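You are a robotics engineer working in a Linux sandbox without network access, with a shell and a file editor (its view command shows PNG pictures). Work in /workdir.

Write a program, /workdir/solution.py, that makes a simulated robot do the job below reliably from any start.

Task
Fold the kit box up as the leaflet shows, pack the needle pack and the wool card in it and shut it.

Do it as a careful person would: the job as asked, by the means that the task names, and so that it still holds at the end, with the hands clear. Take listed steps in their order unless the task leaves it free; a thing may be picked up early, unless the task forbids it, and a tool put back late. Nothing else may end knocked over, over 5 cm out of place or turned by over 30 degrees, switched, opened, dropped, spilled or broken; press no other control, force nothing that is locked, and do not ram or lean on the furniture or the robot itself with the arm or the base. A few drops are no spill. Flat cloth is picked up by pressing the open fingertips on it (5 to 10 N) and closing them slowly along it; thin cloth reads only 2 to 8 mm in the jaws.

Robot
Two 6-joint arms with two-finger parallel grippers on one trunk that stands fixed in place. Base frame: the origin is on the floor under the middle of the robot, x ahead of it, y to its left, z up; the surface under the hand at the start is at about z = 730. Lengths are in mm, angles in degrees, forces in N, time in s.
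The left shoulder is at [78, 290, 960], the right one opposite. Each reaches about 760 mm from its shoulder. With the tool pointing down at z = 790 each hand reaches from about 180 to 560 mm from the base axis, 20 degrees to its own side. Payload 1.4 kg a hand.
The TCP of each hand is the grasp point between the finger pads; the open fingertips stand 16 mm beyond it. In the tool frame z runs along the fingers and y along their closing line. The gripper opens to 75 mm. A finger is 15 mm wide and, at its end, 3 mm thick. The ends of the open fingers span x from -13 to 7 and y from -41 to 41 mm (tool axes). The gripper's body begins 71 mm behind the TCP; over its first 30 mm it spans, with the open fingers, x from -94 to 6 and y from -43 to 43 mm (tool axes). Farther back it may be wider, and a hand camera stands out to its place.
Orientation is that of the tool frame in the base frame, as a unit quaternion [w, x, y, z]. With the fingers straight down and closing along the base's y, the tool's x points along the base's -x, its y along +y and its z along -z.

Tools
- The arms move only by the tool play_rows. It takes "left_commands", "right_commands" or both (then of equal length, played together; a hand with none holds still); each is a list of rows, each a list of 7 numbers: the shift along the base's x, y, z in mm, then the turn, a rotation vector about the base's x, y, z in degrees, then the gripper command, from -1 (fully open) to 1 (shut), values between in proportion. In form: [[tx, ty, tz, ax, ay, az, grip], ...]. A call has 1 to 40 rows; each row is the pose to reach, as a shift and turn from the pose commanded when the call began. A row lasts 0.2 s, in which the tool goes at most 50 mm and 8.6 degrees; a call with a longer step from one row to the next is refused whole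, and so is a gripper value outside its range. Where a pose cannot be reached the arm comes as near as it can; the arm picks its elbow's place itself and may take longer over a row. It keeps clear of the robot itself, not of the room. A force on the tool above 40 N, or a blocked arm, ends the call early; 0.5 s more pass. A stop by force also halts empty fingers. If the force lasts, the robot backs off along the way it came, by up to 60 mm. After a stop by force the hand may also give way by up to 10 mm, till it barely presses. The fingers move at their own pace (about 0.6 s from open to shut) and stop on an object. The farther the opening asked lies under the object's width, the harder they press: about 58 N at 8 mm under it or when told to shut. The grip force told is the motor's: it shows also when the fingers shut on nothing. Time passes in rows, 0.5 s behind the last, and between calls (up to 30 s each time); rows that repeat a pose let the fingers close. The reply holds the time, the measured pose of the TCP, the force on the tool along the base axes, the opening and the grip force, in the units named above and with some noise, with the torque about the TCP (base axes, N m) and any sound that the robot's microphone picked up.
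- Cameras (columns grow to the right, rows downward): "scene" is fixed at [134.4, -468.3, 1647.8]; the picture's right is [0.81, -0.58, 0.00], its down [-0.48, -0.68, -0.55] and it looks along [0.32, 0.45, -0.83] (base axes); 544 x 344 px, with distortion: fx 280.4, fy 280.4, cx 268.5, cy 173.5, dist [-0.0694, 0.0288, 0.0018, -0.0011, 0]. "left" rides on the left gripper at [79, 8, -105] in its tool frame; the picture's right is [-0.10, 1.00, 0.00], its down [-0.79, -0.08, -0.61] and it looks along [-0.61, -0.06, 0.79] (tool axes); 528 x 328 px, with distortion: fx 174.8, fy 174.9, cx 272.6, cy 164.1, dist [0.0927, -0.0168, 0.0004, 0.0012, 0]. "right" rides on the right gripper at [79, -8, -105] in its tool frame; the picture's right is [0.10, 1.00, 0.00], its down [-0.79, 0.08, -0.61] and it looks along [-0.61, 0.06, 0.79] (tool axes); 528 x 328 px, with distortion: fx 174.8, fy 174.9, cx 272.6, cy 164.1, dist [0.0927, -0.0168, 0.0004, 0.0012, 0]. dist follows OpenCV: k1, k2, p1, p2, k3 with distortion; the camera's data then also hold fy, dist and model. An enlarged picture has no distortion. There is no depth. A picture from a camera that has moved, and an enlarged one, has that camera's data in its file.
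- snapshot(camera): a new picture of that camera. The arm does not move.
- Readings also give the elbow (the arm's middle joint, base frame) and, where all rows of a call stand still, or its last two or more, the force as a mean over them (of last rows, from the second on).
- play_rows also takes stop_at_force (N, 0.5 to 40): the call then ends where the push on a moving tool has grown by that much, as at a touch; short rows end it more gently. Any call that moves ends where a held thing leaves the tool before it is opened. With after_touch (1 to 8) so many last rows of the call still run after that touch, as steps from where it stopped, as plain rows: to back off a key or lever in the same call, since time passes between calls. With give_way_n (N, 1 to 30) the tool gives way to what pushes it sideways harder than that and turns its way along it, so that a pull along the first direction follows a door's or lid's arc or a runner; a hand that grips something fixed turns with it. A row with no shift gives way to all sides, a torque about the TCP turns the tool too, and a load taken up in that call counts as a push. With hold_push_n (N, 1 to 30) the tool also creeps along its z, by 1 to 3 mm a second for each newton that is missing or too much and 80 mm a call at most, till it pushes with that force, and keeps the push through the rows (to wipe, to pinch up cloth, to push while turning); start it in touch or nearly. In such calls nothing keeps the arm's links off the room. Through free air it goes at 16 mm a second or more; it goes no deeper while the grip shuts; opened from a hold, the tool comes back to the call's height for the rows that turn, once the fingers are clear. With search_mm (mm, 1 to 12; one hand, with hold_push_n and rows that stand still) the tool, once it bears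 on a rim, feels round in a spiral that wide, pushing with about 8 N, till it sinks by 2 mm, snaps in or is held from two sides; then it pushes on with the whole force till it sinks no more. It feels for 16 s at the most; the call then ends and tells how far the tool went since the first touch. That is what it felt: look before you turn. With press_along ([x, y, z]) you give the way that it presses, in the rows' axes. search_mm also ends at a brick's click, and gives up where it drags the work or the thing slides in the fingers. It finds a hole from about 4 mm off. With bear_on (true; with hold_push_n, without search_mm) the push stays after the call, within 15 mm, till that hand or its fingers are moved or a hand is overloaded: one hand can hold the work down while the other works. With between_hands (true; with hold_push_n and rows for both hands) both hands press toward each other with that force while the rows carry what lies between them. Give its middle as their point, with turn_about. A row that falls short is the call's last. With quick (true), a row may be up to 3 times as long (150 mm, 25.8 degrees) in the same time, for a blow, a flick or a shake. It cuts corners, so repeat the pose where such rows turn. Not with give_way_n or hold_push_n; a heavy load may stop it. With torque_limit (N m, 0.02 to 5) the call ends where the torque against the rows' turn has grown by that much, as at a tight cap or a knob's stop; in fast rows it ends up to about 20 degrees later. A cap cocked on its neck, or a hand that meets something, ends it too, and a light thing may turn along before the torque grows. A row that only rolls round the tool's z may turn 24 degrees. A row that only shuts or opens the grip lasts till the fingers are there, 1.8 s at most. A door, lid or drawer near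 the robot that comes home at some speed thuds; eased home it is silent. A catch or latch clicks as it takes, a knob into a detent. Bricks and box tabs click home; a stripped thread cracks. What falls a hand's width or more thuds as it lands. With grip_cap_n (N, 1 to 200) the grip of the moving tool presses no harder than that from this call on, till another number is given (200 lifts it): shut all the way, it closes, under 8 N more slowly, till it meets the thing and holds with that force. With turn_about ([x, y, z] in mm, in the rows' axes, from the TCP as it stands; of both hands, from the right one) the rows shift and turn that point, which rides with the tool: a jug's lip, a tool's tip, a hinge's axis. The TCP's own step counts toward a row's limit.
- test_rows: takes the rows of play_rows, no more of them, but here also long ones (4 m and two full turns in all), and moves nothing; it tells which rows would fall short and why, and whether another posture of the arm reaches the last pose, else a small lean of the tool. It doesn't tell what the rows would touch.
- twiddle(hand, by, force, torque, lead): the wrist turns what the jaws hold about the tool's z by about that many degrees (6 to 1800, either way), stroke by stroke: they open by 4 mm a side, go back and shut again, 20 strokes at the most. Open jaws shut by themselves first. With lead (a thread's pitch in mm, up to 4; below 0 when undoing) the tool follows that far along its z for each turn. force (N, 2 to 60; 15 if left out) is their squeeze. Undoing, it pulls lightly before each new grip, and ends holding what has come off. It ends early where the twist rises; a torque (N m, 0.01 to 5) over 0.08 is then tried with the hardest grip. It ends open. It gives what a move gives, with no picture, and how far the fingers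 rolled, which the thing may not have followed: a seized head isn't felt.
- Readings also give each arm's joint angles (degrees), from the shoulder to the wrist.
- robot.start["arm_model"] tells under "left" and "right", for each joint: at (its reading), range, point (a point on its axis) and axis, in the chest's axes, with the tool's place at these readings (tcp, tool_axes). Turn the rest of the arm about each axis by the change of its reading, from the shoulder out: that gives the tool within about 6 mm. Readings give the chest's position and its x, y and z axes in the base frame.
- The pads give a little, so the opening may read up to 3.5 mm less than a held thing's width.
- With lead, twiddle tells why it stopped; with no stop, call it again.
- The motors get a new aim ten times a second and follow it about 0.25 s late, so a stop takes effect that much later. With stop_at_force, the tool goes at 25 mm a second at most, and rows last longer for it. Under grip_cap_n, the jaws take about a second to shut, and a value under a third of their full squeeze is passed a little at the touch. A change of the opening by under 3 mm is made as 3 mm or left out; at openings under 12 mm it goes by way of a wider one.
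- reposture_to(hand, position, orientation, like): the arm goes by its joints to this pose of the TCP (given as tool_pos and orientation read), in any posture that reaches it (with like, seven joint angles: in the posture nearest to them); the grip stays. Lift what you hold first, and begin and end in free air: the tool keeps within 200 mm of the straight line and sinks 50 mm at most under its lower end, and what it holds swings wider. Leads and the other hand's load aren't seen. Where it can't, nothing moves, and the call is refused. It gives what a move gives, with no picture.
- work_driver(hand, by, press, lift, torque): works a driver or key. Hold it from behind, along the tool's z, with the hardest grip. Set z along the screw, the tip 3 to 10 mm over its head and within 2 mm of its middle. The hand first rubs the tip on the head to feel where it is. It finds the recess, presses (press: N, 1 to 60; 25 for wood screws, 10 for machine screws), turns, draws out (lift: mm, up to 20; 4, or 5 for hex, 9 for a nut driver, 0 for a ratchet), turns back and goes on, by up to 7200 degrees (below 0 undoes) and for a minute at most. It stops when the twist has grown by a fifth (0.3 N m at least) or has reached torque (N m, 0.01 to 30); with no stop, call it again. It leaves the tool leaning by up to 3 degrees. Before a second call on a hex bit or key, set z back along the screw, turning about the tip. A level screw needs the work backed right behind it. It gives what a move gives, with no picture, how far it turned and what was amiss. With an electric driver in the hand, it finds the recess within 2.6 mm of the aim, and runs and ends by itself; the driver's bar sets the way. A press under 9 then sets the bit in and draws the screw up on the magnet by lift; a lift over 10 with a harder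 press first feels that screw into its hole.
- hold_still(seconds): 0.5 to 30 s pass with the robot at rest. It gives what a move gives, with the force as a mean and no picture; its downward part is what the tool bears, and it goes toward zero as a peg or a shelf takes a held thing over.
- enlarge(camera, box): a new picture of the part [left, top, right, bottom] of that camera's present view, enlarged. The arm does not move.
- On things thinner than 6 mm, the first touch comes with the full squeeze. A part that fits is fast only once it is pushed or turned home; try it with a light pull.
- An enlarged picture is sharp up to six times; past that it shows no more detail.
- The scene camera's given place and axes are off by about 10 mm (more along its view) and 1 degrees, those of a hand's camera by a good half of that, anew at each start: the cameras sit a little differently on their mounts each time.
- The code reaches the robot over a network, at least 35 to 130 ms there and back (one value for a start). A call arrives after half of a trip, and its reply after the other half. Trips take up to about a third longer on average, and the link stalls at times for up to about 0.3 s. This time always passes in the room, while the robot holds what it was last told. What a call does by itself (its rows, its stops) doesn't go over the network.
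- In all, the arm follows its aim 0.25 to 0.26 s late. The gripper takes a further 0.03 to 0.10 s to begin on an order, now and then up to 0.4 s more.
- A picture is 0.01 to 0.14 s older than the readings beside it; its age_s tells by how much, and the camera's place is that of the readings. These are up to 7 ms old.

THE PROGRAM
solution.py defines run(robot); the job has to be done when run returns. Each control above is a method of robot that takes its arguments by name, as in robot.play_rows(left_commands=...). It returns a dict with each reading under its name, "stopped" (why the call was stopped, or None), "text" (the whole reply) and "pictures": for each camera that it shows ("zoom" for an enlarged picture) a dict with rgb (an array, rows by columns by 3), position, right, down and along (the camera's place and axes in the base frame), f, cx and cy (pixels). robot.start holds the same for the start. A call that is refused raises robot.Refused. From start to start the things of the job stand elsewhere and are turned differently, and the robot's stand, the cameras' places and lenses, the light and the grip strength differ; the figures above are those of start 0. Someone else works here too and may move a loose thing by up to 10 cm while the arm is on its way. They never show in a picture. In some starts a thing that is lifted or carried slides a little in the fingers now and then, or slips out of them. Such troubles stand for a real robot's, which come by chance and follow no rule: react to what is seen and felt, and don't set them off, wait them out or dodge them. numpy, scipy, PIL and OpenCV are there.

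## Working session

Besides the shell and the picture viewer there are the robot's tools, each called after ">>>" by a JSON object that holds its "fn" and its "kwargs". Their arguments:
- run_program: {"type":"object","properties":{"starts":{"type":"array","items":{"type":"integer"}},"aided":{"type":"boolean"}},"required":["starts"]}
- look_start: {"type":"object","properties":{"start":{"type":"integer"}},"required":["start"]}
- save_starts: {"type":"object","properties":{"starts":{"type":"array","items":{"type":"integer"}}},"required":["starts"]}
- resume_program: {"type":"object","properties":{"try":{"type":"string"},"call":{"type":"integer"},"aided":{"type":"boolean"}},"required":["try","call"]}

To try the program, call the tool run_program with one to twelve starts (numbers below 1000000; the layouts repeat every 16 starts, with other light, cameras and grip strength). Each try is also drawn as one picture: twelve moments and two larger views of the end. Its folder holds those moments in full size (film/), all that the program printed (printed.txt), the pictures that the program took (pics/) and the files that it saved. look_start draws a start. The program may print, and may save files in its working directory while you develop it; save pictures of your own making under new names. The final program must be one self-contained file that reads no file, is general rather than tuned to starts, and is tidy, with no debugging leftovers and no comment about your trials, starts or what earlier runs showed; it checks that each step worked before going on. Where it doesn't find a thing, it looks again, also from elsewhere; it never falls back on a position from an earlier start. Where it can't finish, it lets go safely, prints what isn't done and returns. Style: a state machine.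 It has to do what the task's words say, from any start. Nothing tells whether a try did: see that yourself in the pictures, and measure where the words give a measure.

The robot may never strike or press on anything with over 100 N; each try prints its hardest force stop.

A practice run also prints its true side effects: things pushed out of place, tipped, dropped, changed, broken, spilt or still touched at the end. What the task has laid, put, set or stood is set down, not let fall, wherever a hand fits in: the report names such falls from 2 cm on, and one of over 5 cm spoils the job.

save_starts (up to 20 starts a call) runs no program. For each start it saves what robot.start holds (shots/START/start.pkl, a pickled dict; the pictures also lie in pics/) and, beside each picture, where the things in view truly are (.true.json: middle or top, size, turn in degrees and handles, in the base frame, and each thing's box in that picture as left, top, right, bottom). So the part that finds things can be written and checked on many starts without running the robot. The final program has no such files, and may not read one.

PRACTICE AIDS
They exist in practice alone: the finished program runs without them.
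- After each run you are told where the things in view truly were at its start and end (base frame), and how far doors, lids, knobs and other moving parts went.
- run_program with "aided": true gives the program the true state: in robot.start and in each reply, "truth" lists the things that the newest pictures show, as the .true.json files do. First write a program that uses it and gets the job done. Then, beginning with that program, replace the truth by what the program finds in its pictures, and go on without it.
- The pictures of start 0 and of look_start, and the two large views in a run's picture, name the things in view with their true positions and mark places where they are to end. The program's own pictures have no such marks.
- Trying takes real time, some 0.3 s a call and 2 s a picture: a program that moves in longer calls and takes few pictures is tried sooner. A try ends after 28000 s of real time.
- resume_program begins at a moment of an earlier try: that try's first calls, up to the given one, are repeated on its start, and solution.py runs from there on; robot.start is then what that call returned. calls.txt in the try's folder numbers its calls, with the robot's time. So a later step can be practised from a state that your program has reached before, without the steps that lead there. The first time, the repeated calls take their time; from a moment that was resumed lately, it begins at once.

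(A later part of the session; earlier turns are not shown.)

```bash
cd /workdir; d=$(ls -d runs/* | tail -1); echo $d; cut -c1-200 $d/log.txt; grep -E "shut/shut_lid" $d/calls_log.txt | cut -c1-210 | tail -18
```

```text
runs/114_start124
resumed /workdir/runs/112_start124/st_2355.2.pkl
  see r (405,-28,2) err[7.4 0.1 0.5] bw=51/49 l=49/52 q0.79/299/2
== shut #1114 t=2362.6 real=5 [398, -28] 2.0 t0 bw=49 fw=90 iw=86 lbe=95 lfe=90 llw=86 ls=90 l=52 lf=80 rbe=94 rfe=90 rlw=94 rs=92 wt=93
  TROUBLE Trouble('the lid does not go in') ['shut:2168', 'w:2243', 'shut_lid:1672']
  see r (405,-25,2) err[ 8.2 -0.2 -0.1] bw=53/52 l=53/54 q0.85/294/2
END shut #1143 t=2418.5 real=26 [397, -25] 2.0 t0 bw=52 fw=90 iw=86 lbe=95 lfe=90 llw=86 ls=90 l=54 lf=80 rbe=94 rfe=90 rlw=94 rs=92 wt=93 ([405.0, -66.0, 742.0], 2.0) ([399.0, -17.0, 743.0], -178.0)
   #1116 shut/shut_lid:1652 l[  0.7 125.1 108.7] m[-0.7 -4.4 -1.9] w0.0 g10 F1 L10 r[-28.3 -42.6 103.5] m[ 0.7 -0.4  1. ] w74.9 g0 F1 L6 | [398, -28] 2.0 t0 bw=49 l=52 wt=93
   #1118 shut/shut_lid:1655 l[  0.1 124.9 108.2] m[-0.1 -4.3 -1.4] w0.0 g10 F1 L9 r[ -0.9 -89.5  66.3] m[ 0.9 -0.5  2.3] w0.0 g43 F1 L1 | [398, -28] 2.0 t0 bw=49 l=52 wt=93
   #1119 shut/shut_lid:1655 l[  0.  124.8 108.1] m[-0.  -4.2 -1.3] w0.0 g11 F1 L9 r[ -1.  -89.1  66.6] m[ 1.  -0.9  1.9] w12.1 g0 F2 L2 | [398, -28] 2.0 t0 bw=49 l=52 wt=93
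   #1120 shut/shut_lid:1655 l[  0.  124.8 108.1] m[-0.  -4.2 -1.3] w0.0 g11 F1 L9 r[ -1.  -89.1  66.6] m[ 1.  -0.9  1.9] w12.1 g0 F1 L2 | [398, -28] 2.0 t0 bw=49 l=52 wt=93
   #1126 shut/shut_lid:1658 l[ -1.6 121.5 107.8] m[ 1.6 -0.8 -1. ] w0.0 g11 F1 L9 r[ -4.1 -76.2  46.9] m[4.1 0.7 1.4] w12.1 g0 F1 L4 | [397, -25] 2.0 t0 bw=49 l=52 wt=93
   #1127 shut/shut_lid:1659 l[ -1.5 121.5 107.8] m[ 1.5 -0.8 -1. ] w0.0 g11 F1 L9 r[ -2.4 -75.7  44.2] m[ 2.4 -0.3 -0.2] w12.1 g0 F1 L7 | [397, -25] 2.0 t0 bw=49 l=52 wt=93
   #1128 shut/shut_lid:1660 l[ -1.4 121.4 108. ] m[ 1.4 -0.8 -1.2] w0.0 g10 F2 L9 r[ -2.3 -77.3  40.7] m[ 2.3 -0.7  4.5] w12.5 g4 F9 L38 | [397, -25] 2.0 t0 bw=49 l=52 wt=93
   #1129 shut/shut_lid:1661 l[  1.9  91.4 111.4] m[-1.9 -0.7 -4.6] w0.0 g11 F2 L8 r[ -2.4 -77.3  40.6] m[ 2.4 -0.7  4.6] w12.5 g4 F8 L38 | [397, -25] 2.0 t0 bw=51 l=54 wt=93
   #1130 shut/shut_lid:1669 l[  0.9  70.7 117.8] m[ -0.9   7.8 -10.1] w0.0 g11 F1 L8 r[ -2.5 -76.8  40.7] m[ 2.5 -1.2  4.5] w12.5 g3 F8 L36 | [397, -25] 2.0 t0 bw=60 l=56 wt=93
   #1131 shut/shut_lid:1669 l[  0.7  50.4 114.2] m[ -0.7 -18.6 -16.4] w0.0 g10 F12 L40 r[ -2.5 -76.5  40.7] m[ 2.5 -1.5  4.5] w12.5 g3 F8 L33 | [397, -25] 2.0 t0 bw=66 l=59 wt=93
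   #1132 shut/shut_lid:1671 l[ -0.2  89.4 108.6] m[ 0.2  1.2 -1.8] w0.0 g11 F2 L2 r[ -2.5 -76.5  40.7] m[ 2.5 -1.5  4.5] w12.9 g3 F8 L33 | [397, -25] 2.0 t0 bw=53 l=54 wt=93
```

```bash
cd /workdir; ls src; wc -l src/*.py; grep -n "pull" src/*.py
```

```text
a_geom.py
b_arm.py
c_box.py
d_see.py
dev.py
e_move.py
f_fold.py
g_job.py
   198 src/a_geom.py
   233 src/b_arm.py
   181 src/c_box.py
   378 src/d_see.py
   134 src/dev.py
   191 src/e_move.py
   520 src/f_fold.py
   495 src/g_job.py
  2330 total
src/dev.py:61:for _n in('sweep_side','fold_ear','pull_front','bend_wall_top','lock_front','raise_lid','lead','shut_lid'): wrap(Folder,_n,lambda s,r,c,*a,_n=_n:log(' ',_n,f'#{c}-{s.calls}'))
src/f_fold.py:63:def lid_way(box, goal, depth, push, pull):
src/f_fold.py:64:    """Holding the flap of the lid, take the back wall from one angle to another. The pull keeps the lid straight."""
src/f_fold.py:69:        way.append(aim.but(force=push * lid.normal(lid.angle) + pull * lid.radial(lid.angle)))
src/f_fold.py:80:def pull_way(box, shift, depth, slope):
src/f_fold.py:106:def lid_push(box, back_wall, lid, push=0.0, pull=0.0):
src/f_fold.py:111:               push * flap.normal(flap.angle) + pull * flap.radial(flap.angle))
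src/f_fold.py:178:        pull = {hand: 0.3 * load * unit(way[-1].place - way[0].place + 1e-3 * X) for hand, way in ways.items()}
src/f_fold.py:179:        self.move_both({hand: [aim.but(force=pull[hand] - load * Z) for aim in way[1:]] for hand, way in ways.items()},
src/f_fold.py:184:            if all(lags[hand] @ unit(pull[hand]) < 4 for hand in HANDS):
src/f_fold.py:187:                pull[hand] += lag / max(8, np.linalg.norm(lag) / 1.2)
src/f_fold.py:188:            self.move_both({hand: [way[-1].but(force=pull[hand] - load * Z)] for hand, way in ways.items()})
src/f_fold.py:322:    def pull_front(self, hand):
src/f_fold.py:327:        depth = self.take_flap(hand, flap, slope, 0, places, pull_way(box, shift, 20, slope), 15)
src/f_fold.py:329:            way = pull_way(box, shift, depth, slope)
src/f_fold.py:464:        A lid that has been bent before is also pulled, or the back wall would lag and the wings land on the ears.
src/f_fold.py:481:        for wall, angle, push, pull, lean, down in (
src/f_fold.py:485:            pull += lid / 25 if angle < lid else 0
src/f_fold.py:486:            way.append(lid_push(box, max(wall, rest), max(angle, lid), push, pull))
src/g_job.py:296:            self.pull_front(hand)
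```

```bash
cd /workdir; cat src/f_fold.py
```

```text
# ---------------------------------------------------------------- handling the card

def astride(crease, roll, tilt, camera_side):
    """The tool with its jaws across a crease, leant out over the flap by roll and along the crease by tilt."""
    along = np.cross(Z, crease.out)
    return turn(along * roll) @ leaning(along * np.sign(along @ camera_side), tilt)


class Stroke:
    """One finger stands on the card inside a crease; the other takes the flap's edge and rolls it over.

    A low flap only comes up part of the way. A high one is then squeezed on to the peak angle.
    """

    def __init__(self, flap, side, tilt, roll, peak, widest, load):
        length, start = flap.length, max(flap.angle, 0)
        low = start < 18
        self.flap, self.side, self.tilt, self.load, self.cap = flap, side, tilt, load, 15 if low else 13
        self.foot = min(length, (64 if start < 25 else 61) - length * cosd(max(0, start - 3)), 10 + start, widest)
        self.roll = roll = min(roll, asind((length - 9) / self.foot))
        first, squeeze, self.way = -3 if low else 0, 14 if low else 9, []
        for angle in np.linspace(first, roll, int((roll - first) / 7) + 2):
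            rise = min(length, length * sind(start) + self.foot * sind(angle))
            span = np.sqrt(length ** 2 - rise ** 2) + self.foot * cosd(angle) + 1.5
            self.way.append(self.stand(angle, span).but(width=span - squeeze))
        self.opened = self.stand(first, min(OPEN, self.way[0].width + squeeze + 13))
        bearing_on = [self.opened]
        if low:
            self.opened, self.way[0] = (aim.about(aim.point * (1, 0, 1)) for aim in (self.opened, self.way[0]))
            touching = self.way[0].but(width=self.way[0].width + squeeze)
            bearing_on = [self.opened.but(force=-load / 2 * Z), touching.but(force=-load / 2 * Z), touching]
        self.landing = [[self.opened.but(-3 * Z, force=(0, 0, 0)), self.opened.but(force=-load / 3 * Z)],
                        *[[aim] for aim in bearing_on]]
        self.released = self.stand(roll, OPEN)
        self.clear = self.stand(min(roll, 25), OPEN).but(55 * Z, force=(0, 0, 0))
        self.peak, self.closing = roll + asind(rise / length), []
        if rise > length * sind(55):
            self.peak = min(peak, roll + 94 + asind((self.foot * cosd(roll) - 2.4) / length))
            last = (self.foot * sind(self.peak) + 1.5 + 3 * sind(roll) * cosd(self.peak)) / sind(self.peak - roll)
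            self.closing = [self.stand(roll, width) for width in np.linspace(self.way[-1].width, last, 3)[1:]]

    def stand(self, roll, width):
        R, inward = astride(self.flap, -roll, self.tilt, self.side), -self.flap.out
        return Aim(self.flap.point + self.foot * inward + (CARD / 2 + 3 * sind(max(roll, 0))) * Z, R, width,
                   fingertip(R, inward, width, self.tilt), -self.load * Z)


def sweeping(flap, R, angle, moment):
    """The back of the shut fingers on a standing flap: on its edge till it is upright, and then on its face."""
    point, radius = fingertip(R, -flap.out, 7), flap.length - 11
    if angle < 90:
        point, radius = fingertip(R, -flap.out, 10) - 11 * Z, flap.length
    return Aim(flap.face(angle, radius), R, 0, point, moment / radius * flap.normal(angle))


def along_flap(flap, side, slope, tilt, depth):
    """The shut fingers on a flap of this slope, so deep from its edge."""
    return Aim(flap.at(slope, flap.length - depth), astride(flap, 90 - slope, tilt, side), 0)


def lid_way(box, goal, depth, push, pull):
    """Holding the flap of the lid, take the back wall from one angle to another. The pull keeps the lid straight."""
    way = []
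    for stage in (box.toward(goal, share) for share in np.linspace(0, 1, 9)[1:]):
        flap, lid = stage.flap("lid flap", -15 * stage.away), stage.flap("lid")
        aim = along_flap(flap, -stage.away, np.clip(flap.angle, 58, 90), 15, depth)
        way.append(aim.but(force=push * lid.normal(lid.angle) + pull * lid.radial(lid.angle)))
    return way


def side_grip(box, facing, lean):
    """The shut fingers on the near side of the tray, leant toward its front."""
    side, back = box.crease(box.pair("side")[1]), box.frames["floor"][0][:, 1]
    along = back * sind(lean) - side.radial(side.angle) * cosd(lean)
    return Aim(side.at(side.angle, 30), tool_axes(along, facing * back), 0)


def pull_way(box, shift, depth, slope):
    """Holding the inner wall, draw the front wall up against the ears."""
    way, start = [], box.angles["front wall"]
    for t in np.linspace(0, 1, 13)[1:]:
        angle = start + (90 - start) * t
        folded = box.but({"front wall": angle})
        inner, wall = folded.flap("inner wall", shift), folded.flap("front wall")
        R = astride(inner, (90 - slope) * (1 - t) - 10 * t, 0, -box.away)
        way.append(Aim(inner.point, R, 0, TIP + (inner.length - depth) * Z,
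                       (0.5 + 4.3 * t) * wall.normal(angle) - 3.5 * (1 - t) * wall.radial(angle)))
    return way


def carry_way(box, shift):
    """With one open finger, bring the front wall upright and the inner wall over the ears."""
    rest, top, inner = (box.angles[name] for name in FRONT)
    way = []
    for wall, more_top, more_inner, push in ((rest, 0, 0, 0), (65, 3, 2, 1), (78, 8, 4, 2), (88, 15, 8, 2.5),
                                             (88, 25, 15, 3), (88, 41, 25, 3.5), (88, 90, 90, 4)):
        angles = wall, min(top + more_top, 92), min(inner + more_inner, max(inner, 50))
        flap = box.but(dict(zip(FRONT, angles))).flap("inner wall", shift)
        R = astride(flap, 40, 0, -box.away)
        way.append(Aim(flap.face(flap.angle, 28), R, 46, fingertip(R, box.back, 48), push * flap.normal(flap.angle)))
    return way


def lid_push(box, back_wall, lid, push=0.0, pull=0.0):
    """The shut fingertips on the outside of the lid, at these angles of the back wall and of the lid."""
    flap = box.but({"back wall": back_wall, "lid": lid}).flap("lid")
    R = astride(flap, np.clip(114 - flap.angle, 15, 71), 0, -box.away)
    return Aim(flap.face(flap.angle, 65), R, 0, fingertip(R, -flap.out, 5),
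               push * flap.normal(flap.angle) + pull * flap.radial(flap.angle))


def cup(box, lean, depth=None, out=0.0, force=(0, 0, 0), width=13.2):
    """The jaws astride the top of the front wall, so that the inner finger is a ramp for the lid's flap."""
    R, depth = leaning(-box.away, lean, -box.back), depth or width * sind(lean)
    return Aim(box.place(0, -78 - out, 54 - depth), R, width, fingertip(R, -box.back, width), force)


class Folder(Mover):
    """The handgrips that fold the box. Each leaves in the model the angles that it should have made."""

    stopped_strokes = 0   # in a row

    @property
    def lid_hand(self):
        return nearer_hand(self.box.back)

    @property
    def front_hand(self):
        return other(self.lid_hand)

    def press(self, hand, aim, force, yielding=False):
        """Come down on the card and bear on it."""
        self.travel(hand, aim.but(8 * Z), yielding)
        self.settle(hand, within=2)
        self.move(hand, aim.but(-3 * Z), aim.but(force=-force * Z), stride=6)

    def hold(self, hand, places, work, force):
        """Hold the box down at one of these places, as far as may be from the other hand's work."""
        arm, busy, options = self.arms[hand], np.vstack([bulk(other(hand), aim) for aim in work]), []
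        for place, side, lean in product(places, range(-90, 91, 30), (0, 15, 30, 42)):
            R = leaning(heading(bearing(arm_foot(hand) - place) + side), lean)
            aim = Aim(place, R, 0, fingertip(R, X, 0, lean))
            loaded = aim.but(force=-force * Z)
            room = arm.room([loaded, aim.but(80 * Z)])
            if room > 3:
                walls = self.box.standing[self.box.standing[:, 2] > place[2] + 6]
                free = min(gap(bulk(hand, aim), busy), 60) + 3 * min(clearance(hand, aim, walls), 8)
                options.append((free + 0.3 * min(room, 30) - 0.1 * lean - 3 * arm.bearable(loaded)[2], aim))
        self.press(hand, best(options, "hold the box down"), force, yielding=True)

    def work(self, hand, *aims, stride=10, swing=6, **options):
        """Move one hand while the other, which holds the box down, takes up its push."""
        hold, path = self.arms[other(hand)].aim, self.arms[hand].path(aims, stride, swing)
        counter = [hold.but(force=(*-0.7 * aim.force[:2], hold.force[2])) for aim in path]
        self.move_both({hand: path, other(hand): counter}, stride=50, swing=9, **options)

    def slide(self, goal, load=14):
        """Bear on the card with both hands, and slide it to another place. The fingers slip by about a tenth."""
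        stages, ways = [self.box.toward(goal, share) for share in np.linspace(0, 1.12, 5)], {}
        front = (-30, 0, 25) if self.box.angles["front wall"] > 10 else (-130, -90, -50, -10)
        for hand, spots in ((self.front_hand, front), (self.lid_hand, (230, 195, 160))):
            options = []
            for spot, across, side, lean in product(spots, (0, -35), range(-90, 91, 30), (0, 15, 30)):
                places = [box.place(across, spot, CARD) for box in stages]
                R = leaning(heading(bearing(arm_foot(hand) - places[2]) + side), lean)
                way = [Aim(place, R, 0, fingertip(R, X, 0, lean)) for place in places]
                room = self.arms[hand].room([aim.but(lift * Z) for aim in way[::2] for lift in (-20, 60)])
                if room > 3:
                    free = min(clearance(hand, aim, box.standing) for aim, box in zip(way[::2], stages[::2]))
                    apart = [gap(bulk(hand, a), bulk(other(hand), b)) for a, b in zip(way, ways.get(other(hand), ()))]
                    options.append((min(room, 25) + 3 * min(free, 8) + min([50, *apart]) + 0.1 * abs(spot - 80)
                                    + 0.2 * across - 0.05 * abs(side) - 0.1 * lean, way))
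            ways[hand] = best(options, "slide the box")
        for hand, way in ways.items():
            self.press(hand, way[0], load)
        pull = {hand: 0.3 * load * unit(way[-1].place - way[0].place + 1e-3 * X) for hand, way in ways.items()}
        self.move_both({hand: [aim.but(force=pull[hand] - load * Z) for aim in way[1:]] for hand, way in ways.items()},
                       stride=10)
        for _ in range(4):
            lags = {hand: (way[-1].place - self.arms[hand].place(way[-1].point)) * (1, 1, 0)
                    for hand, way in ways.items()}
            if all(lags[hand] @ unit(pull[hand]) < 4 for hand in HANDS):
                break
            for hand, lag in lags.items():
                pull[hand] += lag / max(8, np.linalg.norm(lag) / 1.2)
            self.move_both({hand: [way[-1].but(force=pull[hand] - load * Z)] for hand, way in ways.items()})
        for arm in self.arms.values():
            arm.rest()
        self.move_both({hand: [arm.aim, arm.aim.but(20 * Z)] for hand, arm in self.arms.items()})
        self.box = goal

    def plan_stroke(self, name, hands, spots, peak, widest):
        """The hand and the stroke that fold a crease farthest within the arms' limits; lighter after a stopped one."""
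        options, press = [], 23 - 2.5 * (self.stopped_strokes % 3)
        for spot in spots:
            flap = self.box.but({"lid": 0}).flap(name, spot)
            along = np.cross(Z, flap.out)
            others = self.box.standing[np.linalg.norm(np.cross(self.box.standing - flap.point, along), axis=1) > 83]
            rolls = (45, 39, 33, 28) if flap.angle >= 27 else (33, 28)
            for hand, facing, tilt, roll in product(hands, (1, -1), (0, 15, 28), rolls):
                arm, stroke = self.arms[hand], Stroke(flap, facing * along, tilt, roll, peak, widest, press)
                loaded = [stroke.opened, stroke.way[len(stroke.way) // 2], stroke.way[-1], stroke.released]
                free = [stroke.opened.but(55 * Z, force=(0, 0, 0)), stroke.clear]
                if stroke.closing and stroke.roll > peak - 95:
                    continue
                if min(arm.joints(aim)[1] for aim in loaded + free) > 0:
                    room, load = arm.room(loaded + free), min(-arm.bearable(aim)[2] for aim in loaded)
                    free_way = min(clearance(hand, aim, others) for aim in (stroke.opened, stroke.released))
                    options.append((8 * min(room, 4) + 0.1 * min(room, 20) + stroke.roll + 0.5 * stroke.peak
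                                    - 0.2 * tilt + 2 * load + 2 * min(free_way, 5), (hand, stroke)))
        return best(options, f"fold the {name}")

    def roll_over(self, hand, stroke):
        """The loaded part of a stroke: from just above the card till the jaws are open again."""
        for aims in stroke.landing:
            self.move(hand, *aims, stride=9, grip_cap_n=stroke.cap)
        for first in range(-1, len(stroke.way), 2):
            self.move(hand, *stroke.way[max(first, 0):first + 2], swing=2.5, grip_cap_n=stroke.cap)
        for aim in stroke.closing:
            self.move(hand, aim, swing=8, grip_cap_n=24)
        self.wait(3 if stroke.closing else 1)
        for load in (0.55 * stroke.load, 2):
            self.move(hand, stroke.released.but(force=-load * Z))

    def stroke(self, name, hands, spots, peak, widest=np.inf):
        """Fold a level crease by one stroke, and measure it."""
        hand, stroke = self.plan_stroke(name, hands, spots, peak, widest)
        self.park(other(hand))
        self.approach(hand, stroke.opened.but(6 * Z, force=(0, 0, 0)), within=1.2)
        self.stopped_strokes += 1
        try:
            self.roll_over(hand, stroke)
        finally:
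            self.move(hand, stroke.released.but(8 * Z, force=(0, 0, 0)))
            self.move(hand, stroke.clear)
        self.stopped_strokes, before = 0, self.box.angles[name]
        self.box = self.box.but({name: max(before, springback(stroke.peak))})
        self.look(hand, [name], guesses=[{name: before}] if stroke.closing else [])

    def sweep_side(self, name, force):
        """Turn a half raised side over onto the floor and press it there, so that it springs back upright."""
        box, options = self.box, []
        for hand, along, facing, tilt in product(HANDS, (-25, 0, 25), (1, -1), (0, 12, 24)):
            arm, flap = self.arms[hand], box.flap(name, along * box.back)
            R = astride(flap, 0, tilt, facing * box.back)
            way = [sweeping(flap, R, angle, min(4 * (angle - flap.angle), 35 + 1.65 * angle))
                   for angle in np.linspace(flap.angle, 140, 14)]
            before = way[0].but(14 * flap.out)
            pressed = sweeping(flap, R, 148, 0).but(force=-force * (Z + 0.22 * flap.out))
            if min(arm.joints(aim)[1] for aim in (before.but(50 * Z), pressed)) > 3:
                score = min(arm.room([before, *way[::4], pressed]), 12) - 3 * arm.bearable(pressed)[2] - 0.3 * tilt
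                options.append((score + 0.05 * along * (1 if hand == self.lid_hand else -1),
                                (hand, flap, before, way, pressed)))
        hand, flap, before, way, pressed = best(options, f"fold the {name}")
        self.travel(hand, self.above(hand, before))
        self.hold(other(hand), [box.place(0, -150 if hand == self.lid_hand else 160, CARD)], way[::4], 12)
        self.approach(hand, before)
        for part in (way[:5], way[5:10], way[10:], [pressed]):
            self.move(hand, *part, stride=10)
        self.wait(4)
        self.box = box.but({name: 90, **{ear: -22 for ear in CREASES if PANELS[ear][0] == name}})
        back = [sweeping(flap, before.R, angle, 3 * (angle - 88)) for angle in (140, 125, 110, 95, 88)]
        self.move(hand, *back, back[-1].but(14 * flap.out), stride=15)
        self.lift(hand, 40)
        self.lift(other(hand), 40)
        return hand

    def ear_way(self, hand, name, peak):
        """The poses that take an ear from above and turn it in, with the camera on the side that suits the arm."""
        side, start = PANELS[name][0], self.box.angles[name]
        box = self.box.but({side: np.clip(self.box.angles[side], 80, 89)})
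        crease, axis = box.crease(name), box.crease(side).radial(box.angles[side])
        options = []
        for ahead, (facing, radius) in product(range(0, 61, 10), ((-1, 43), (1, 47))):
            way = [Aim(crease.at(angle, radius) + 6 * axis, tool_axes(-axis, facing * crease.radial(angle)), 0)
                   for angle in np.linspace(start + ahead, peak, 16)]
            aside = max(0, crease.length * sind(ahead) - 22)
            way.insert(0, way[0].but(-aside * crease.normal(start + ahead), width=min(40 + ahead, OPEN)))
            options.append((min(self.arms[hand].room(way), 4), way))
        return best(options, f"fold the {name}")

    def fold_ear(self, hand, name, peak):
        way = self.ear_way(hand, name, peak)
        self.approach(hand, way[0].but(-28 * way[0].R[:, 2]))
        self.move(hand, way[0], stride=14)
        self.move(hand, way[1].but(width=12))
        if self.grip(hand, 0, cap=30) > 1:
            self.move(hand, *way[1:], swing=8)
            self.wait(5)
            turned = [np.linalg.norm(rotvec(aim.R @ way[-1].R.T)) for aim in way]
            self.move(hand, *[aim for aim, angle in zip(way[:0:-1], turned[:0:-1]) if angle < 68], swing=8)
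            self.box = self.box.but({name: springback(peak)})
        self.let_go(hand, 20, 35)

    def take_flap(self, hand, flap, slope, tilt, *holding):
        """Take a lifted flap by its faces while the other hand holds the box. Gives how deep the jaws hold it, or 0."""
        arm, side = self.arms[hand], -self.box.away
        edge, along = flap.face(flap.angle, flap.length), flap.radial(slope)
        spare = 7 if edge[2] < TABLE + 35 else 12
        overlap = min(max(20 - flap.length + (edge - flap.point) @ along, 15),
                      (edge[2] - TABLE - 10 * cosd(slope)) / sind(slope))
        width = overlap * np.tan(np.radians(slope - flap.angle)) + 2 * spare + 7
        first = along_flap(flap, side, slope, tilt, 0).but(
            place=edge - overlap * along + (width / 2 - spare) * flap.normal(slope), width=width)
        before = first.but((overlap + 8) * along)
        self.travel(hand, self.above(hand, before))
        self.hold(other(hand), *holding)
        self.approach(hand, before)
        self.move(hand, first, stride=12)
        self.settle(hand, within=4)
        if self.grip(hand, 0, cap=20) <= 1:
            return 0
        depth = overlap
        if arm.width < 5:
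            depth = np.clip(flap.length - (arm.place()[2] - flap.point[2]) / sind(slope), overlap - 4, overlap + 12)
        self.move(hand, along_flap(flap, side, slope, tilt, depth), stride=10, grip_cap_n=40)
        self.grip(hand, 0, cap=200)
        return depth

    def pull_front(self, hand):
        """Take the lifted inner wall, and with it bend the front wall up."""
        box, shift = self.box, -20 * self.box.away
        flap, places = box.flap("inner wall", shift), [box.place(x, 45, CARD) for x in (-15, 0, 15)]
        slope = min(flap.angle + 30, 90)
        depth = self.take_flap(hand, flap, slope, 0, places, pull_way(box, shift, 20, slope), 15)
        if depth:
            way = pull_way(box, shift, depth, slope)
            for part in (way[:4], way[4:8], way[8:]):
                self.move(hand, *part, stride=12)
            self.wait(4)
            self.move(hand, *[aim.but(force=aim.force * k) for aim, k in zip(way[10:5:-1], (0.7, 0.5, 0.3, 0.1, 0))])
            self.box = box.but({"front wall": 49, "inner wall": 26})
        self.let_go(hand, 36)
        self.lift(other(hand), 70)

    def bend_wall_top(self, hand):
        """Clamp the inner wall and the wall top together, and bend the crease below them.

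        A clamp that has caught the front wall too is dragged along by it, and is then set again less deep.
        """
        box, arm = self.box, self.arms[hand]
        wall, slope = box.flap("front wall", -5 * box.away), box.angles["front wall"] + box.angles["wall top"]
        slope += 0.87 * box.angles["inner wall"]
        angles = np.linspace(slope, wall.angle + 81, 4)[1:]

        def clamp(angle, short, width=0, down=0):
            R = astride(wall, 90 - angle, 15, -box.away)
            return Aim(wall.at(wall.angle, wall.length), R, width, TIP + short * Z, -down * Z)

        def bends(short):
            for angle in angles:
                self.move(hand, clamp(angle, short, down=4))
                if -arm.miss()[0] @ box.back > 13:
                    return False
            return True

        before = clamp(slope, 0, 28).but(66 * wall.radial(slope))
        self.travel(hand, self.above(hand, before))
        self.hold(other(hand), [box.place(0, 170, CARD)], [clamp(angle, 0) for angle in angles], 15)
        self.approach(hand, before)
        for short in (0, 2.5, 5, 7.5):
            self.move(hand, clamp(slope, short, 28), stride=15)
            self.settle(hand, within=1.2)
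            if self.grip(hand, 0, cap=40) < 1:
                break
            if bends(short):
                self.wait(2)
                self.move(hand, clamp(wall.angle + 51, short, down=1))
                self.box = box.but({"front wall": wall.angle - 7, "wall top": 41, "inner wall": 16})
                break
            self.move(hand, clamp(slope + 10, short))
            self.grip(hand, 28)
        self.let_go(hand, 26, 65)
        self.lift(other(hand), 40)

    def lock_front(self, hand):
        """Carry the inner wall over the ears, squeeze it against the front wall, and drag it down till its tabs click.

        Where the tabs stick short of their slots, the jaws take it again lower down; where they stay out, higher up.
        """
        box, shift = self.box, -20 * self.box.away
        wall = box.flap("front wall", shift)

        def squeeze(height, width, lean=0, push=0.0, down=0.0):
            R = astride(wall, lean, 0, -box.away)
            return Aim(wall.face(90, height - CARD / 2), R, width, fingertip(R, -box.back, width),
                       push * box.back - down * Z)

        way, steps = [squeeze(20, 40)], [(20, 17, 0, 1, 0)]
        if wall.angle < 78:
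            way = carry_way(box, shift)
            steps = [(32, 50, 28, 4.5, 1.5), (30, 47, 15, 4.5, 1.8), (24, 43, 4, 4, 2.5), (17, 37, 0, 3, 3.5),
                     (12, 29, 0, 2, 4), (11, 20, 0, 2, 3)]
        before = way[0].but(-15 * box.back)
        self.travel(hand, self.above(hand, before))
        self.hold(other(hand), [box.place(x, 50, CARD) for x in (-15, 0, 15)], [*way, squeeze(12, 20)], 16)
        self.approach(hand, before)
        for aim in way:
            self.work(hand, aim)
        for _ in range(4):
            for step in steps:
                self.work(hand, squeeze(*step), grip_cap_n=25)
            self.work(hand, squeeze(steps[-1][0], 10, push=1, down=1).but(width=0), grip_cap_n=200)
            self.wait(1)
            for cap in (200, 5):
                self.work(hand, squeeze(7, 10, push=1, down=9).but(width=0), grip_cap_n=cap)
            self.wait(1)
            self.work(hand, squeeze(11, 10, push=1).but(width=0))
            if self.clicks >= 2:
                break
            steps = [(14, 34, 0, 2.5, 0), (7, 34, 0, 2.5, 2.5), (7, 22, 0, 2, 2.5)]
            if self.arms[hand].width < 11.5:
                steps = [(10, 17, 0, 1, 0), (25, 17, 0, 1, 0)]
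        self.work(hand, squeeze(11, 10).but(width=30), grip_cap_n=200)
        self.box = box.but(LOCKED)
        self.let_go(hand, 30, 65)
        self.lift(other(hand), 70)

    def press_wall_top(self, hand, across):
        """Push the tabs of the inner wall home in their slots."""
        self.box = self.box.but(LOCKED)
        self.press(hand, Aim(self.box.place(across, -70, 56), leaning(-self.box.back, 0), 0), 27)
        self.wait(1)
        self.lift(hand)

    def raise_lid(self, hand):
        """Take the lid by its lifted flap, and with it bend the back wall upright."""
        box, upright = self.box, self.box.but({"back wall": 91, "lid": 9})
        flap, places = box.flap("lid flap", -15 * box.away), [box.place(x, -10, CARD) for x in (-15, 0, 15)]
        depth = self.take_flap(hand, flap, max(flap.angle, 58), 15, places, lid_way(box, upright, 20, 0, 0), 12)
        if depth:
            self.move(hand, *lid_way(box, upright, depth, 1.2, 4), stride=20)
            self.wait(4)
            self.box = box.but({"back wall": 42, "lid flap": box.angles["lid flap"] - 12})
            self.move(hand, *lid_way(upright, self.box, depth, 0, 2), stride=20)
        self.let_go(hand, 36)
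        self.lift(other(hand), 70)

    def lead(self, goal):
        """Take the locked tray by its near side, and draw it along, or rock it onto its lid or back."""
        sag = 0 if self.box.angles["tipped"] else 0.1
        eased, options = goal.but({"tipped": (1 - sag) * goal.angles["tipped"]}), []
        for hand, facing, lean in product(HANDS, (1, -1), (0, 15, 30)):
            way = [side_grip(self.box.toward(eased, share), facing, lean) for share in np.linspace(0, 1, 5)]
            before, after = (aim.but(-40 * aim.R[:, 2], width=30) for aim in (way[0], way[-1]))
            room = self.arms[hand].room([before, *way, after])
            if room > 3:
                space = clearance(hand, way[0], self.box.rim[0][RIM_PANEL >= list(PANELS).index("lid")])
                options.append((min(room, 25) - 0.1 * lean + 3 * min(space, 5), (hand, before, way)))
        hand, before, way = best(options, "take the tray by its side")
        self.park(other(hand))
        self.approach(hand, before, within=3)
        self.move(hand, way[0].but(width=30), stride=14)
        if self.grip(hand, 0, cap=25) > 1:
            self.move(hand, *[aim.but(force=-Z) for aim in way[1:]], stride=12, swing=4)
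            self.box = goal
        self.let_go(hand, 30, 40)

    def shut_lid(self, hand):
        """Push the lid over while the other hand holds the front wall and leads the flap in behind it.

        A lid that has been bent before is also pulled, or the back wall would lag and the wings land on the ears.
        Where the other hand slips off the wall, or a wing lands on something, the lid is let back.
        """
        box, guide = self.box, other(hand)
        rest, lid = box.angles["back wall"] + 4, box.angles["lid"]
        way = [lid_push(box, rest, lid)]
        self.travel(hand, way[0].but(30 * box.back - 70 * way[0].R[:, 2]))
        self.move(hand, way[0].but(30 * box.back))
        self.travel(guide, self.above(guide, cup(box, 42, 5.7, 12)))
        for width, cap in ((0, 200), (12, 200), (13.2, 15)):   # jaws that stay narrower than asked do not squeeze
            self.grip(guide, width, cap)
        self.travel(guide, cup(box, 42, 5.7, 12))
        self.settle(guide, hand, within=1.2)
        self.move(guide, cup(box, 42, 5.7, -2.5), stride=8)
        self.move(guide, cup(box, 42, 10, -2))
        self.move(guide, cup(box, 42, force=1.2 * box.back - 10 * Z))
        self.move(hand, way[0])
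        for wall, angle, push, pull, lean, down in (
                (62, 3, 0.7, 0, 42, 10), (88, 12, 1.9, 0, 42, 10), (90, 25, 2, 0.6, 42, 10), (90, 38, 2, 1.1, 42, 10),
                (90, 50, 2.2, 1.2, 42, 7), (90, 62, 2.6, 1.2, 42, 7), (90, 63, 3.5, 1, 32, 5), (90, 66, 7, 1, 20, 4),
                (90, 72, 13, 0, 20, 3), (90, 78, 13, -1, 23, 2), (90, 82, 11, -1, 28, 2), (90, 84, 6, -1, 47, 0)):
            pull += lid / 25 if angle < lid else 0
            way.append(lid_push(box, max(wall, rest), max(angle, lid), push, pull))
            counter = 1.2 * box.back - down * Z - 0.8 * way[-1].force * (1, 1, 0)
            self.move_both({hand: way[-1:], guide: [cup(box, lean, force=counter)]}, stride=12)
            if angle < 63 and (self.arms[guide].miss()[0][2] > 11 or self.arms[hand].miss()[0][2] < -12):
                self.move(hand, *[aim.but(force=(0, 0, 0)) for aim in way[::-1]], stride=20)
                raise Trouble("the lid does not go in")
        ramp = self.arms[guide].aim
        self.move(guide, ramp.but(-35 * ramp.R[:, 2], force=(0, 0, 0)))
        self.move(hand, lid_push(box, 90, 89, 6))
        self.wait(2)
        self.box = box.but(SHUT)
        self.lift(hand, 50)

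    def press_lid(self, hand):
        self.approach(hand, lid_push(self.box, self.box.angles["back wall"], self.box.angles["lid"] - 8))
        self.move(hand, lid_push(self.box, 90, 89, 10))
        self.wait(2)
        self.box = self.box.but(SHUT)
        self.lift(hand, 50)

    def push_box(self, by):
        """Push the shut box away from the robot, with the back of the fingers on its near side."""
        box, options = self.box, []
        side = box.flap(box.pair("side")[1])
        for hand, facing, tilt in product(HANDS, (1, -1), (0, 12, 24)):
            touching = sweeping(side, astride(side, 0, tilt, facing * box.back), 90, 0)
            way = [touching.but(shift * box.away) for shift in (-20, by, by - 15)]
            room = self.arms[hand].room([way[0].but(50 * Z), *way])
            if room > 3:
                options.append((min(room, 20) - 0.3 * tilt, (hand, way)))
        hand, way = best(options, "push the box")
        self.approach(hand, way[0], within=3)
        self.move(hand, *way[1:], stride=8)
        self.box = Box(*box.place(by, 0)[:2], box.yaw, box.angles)
        self.lift(hand)
```

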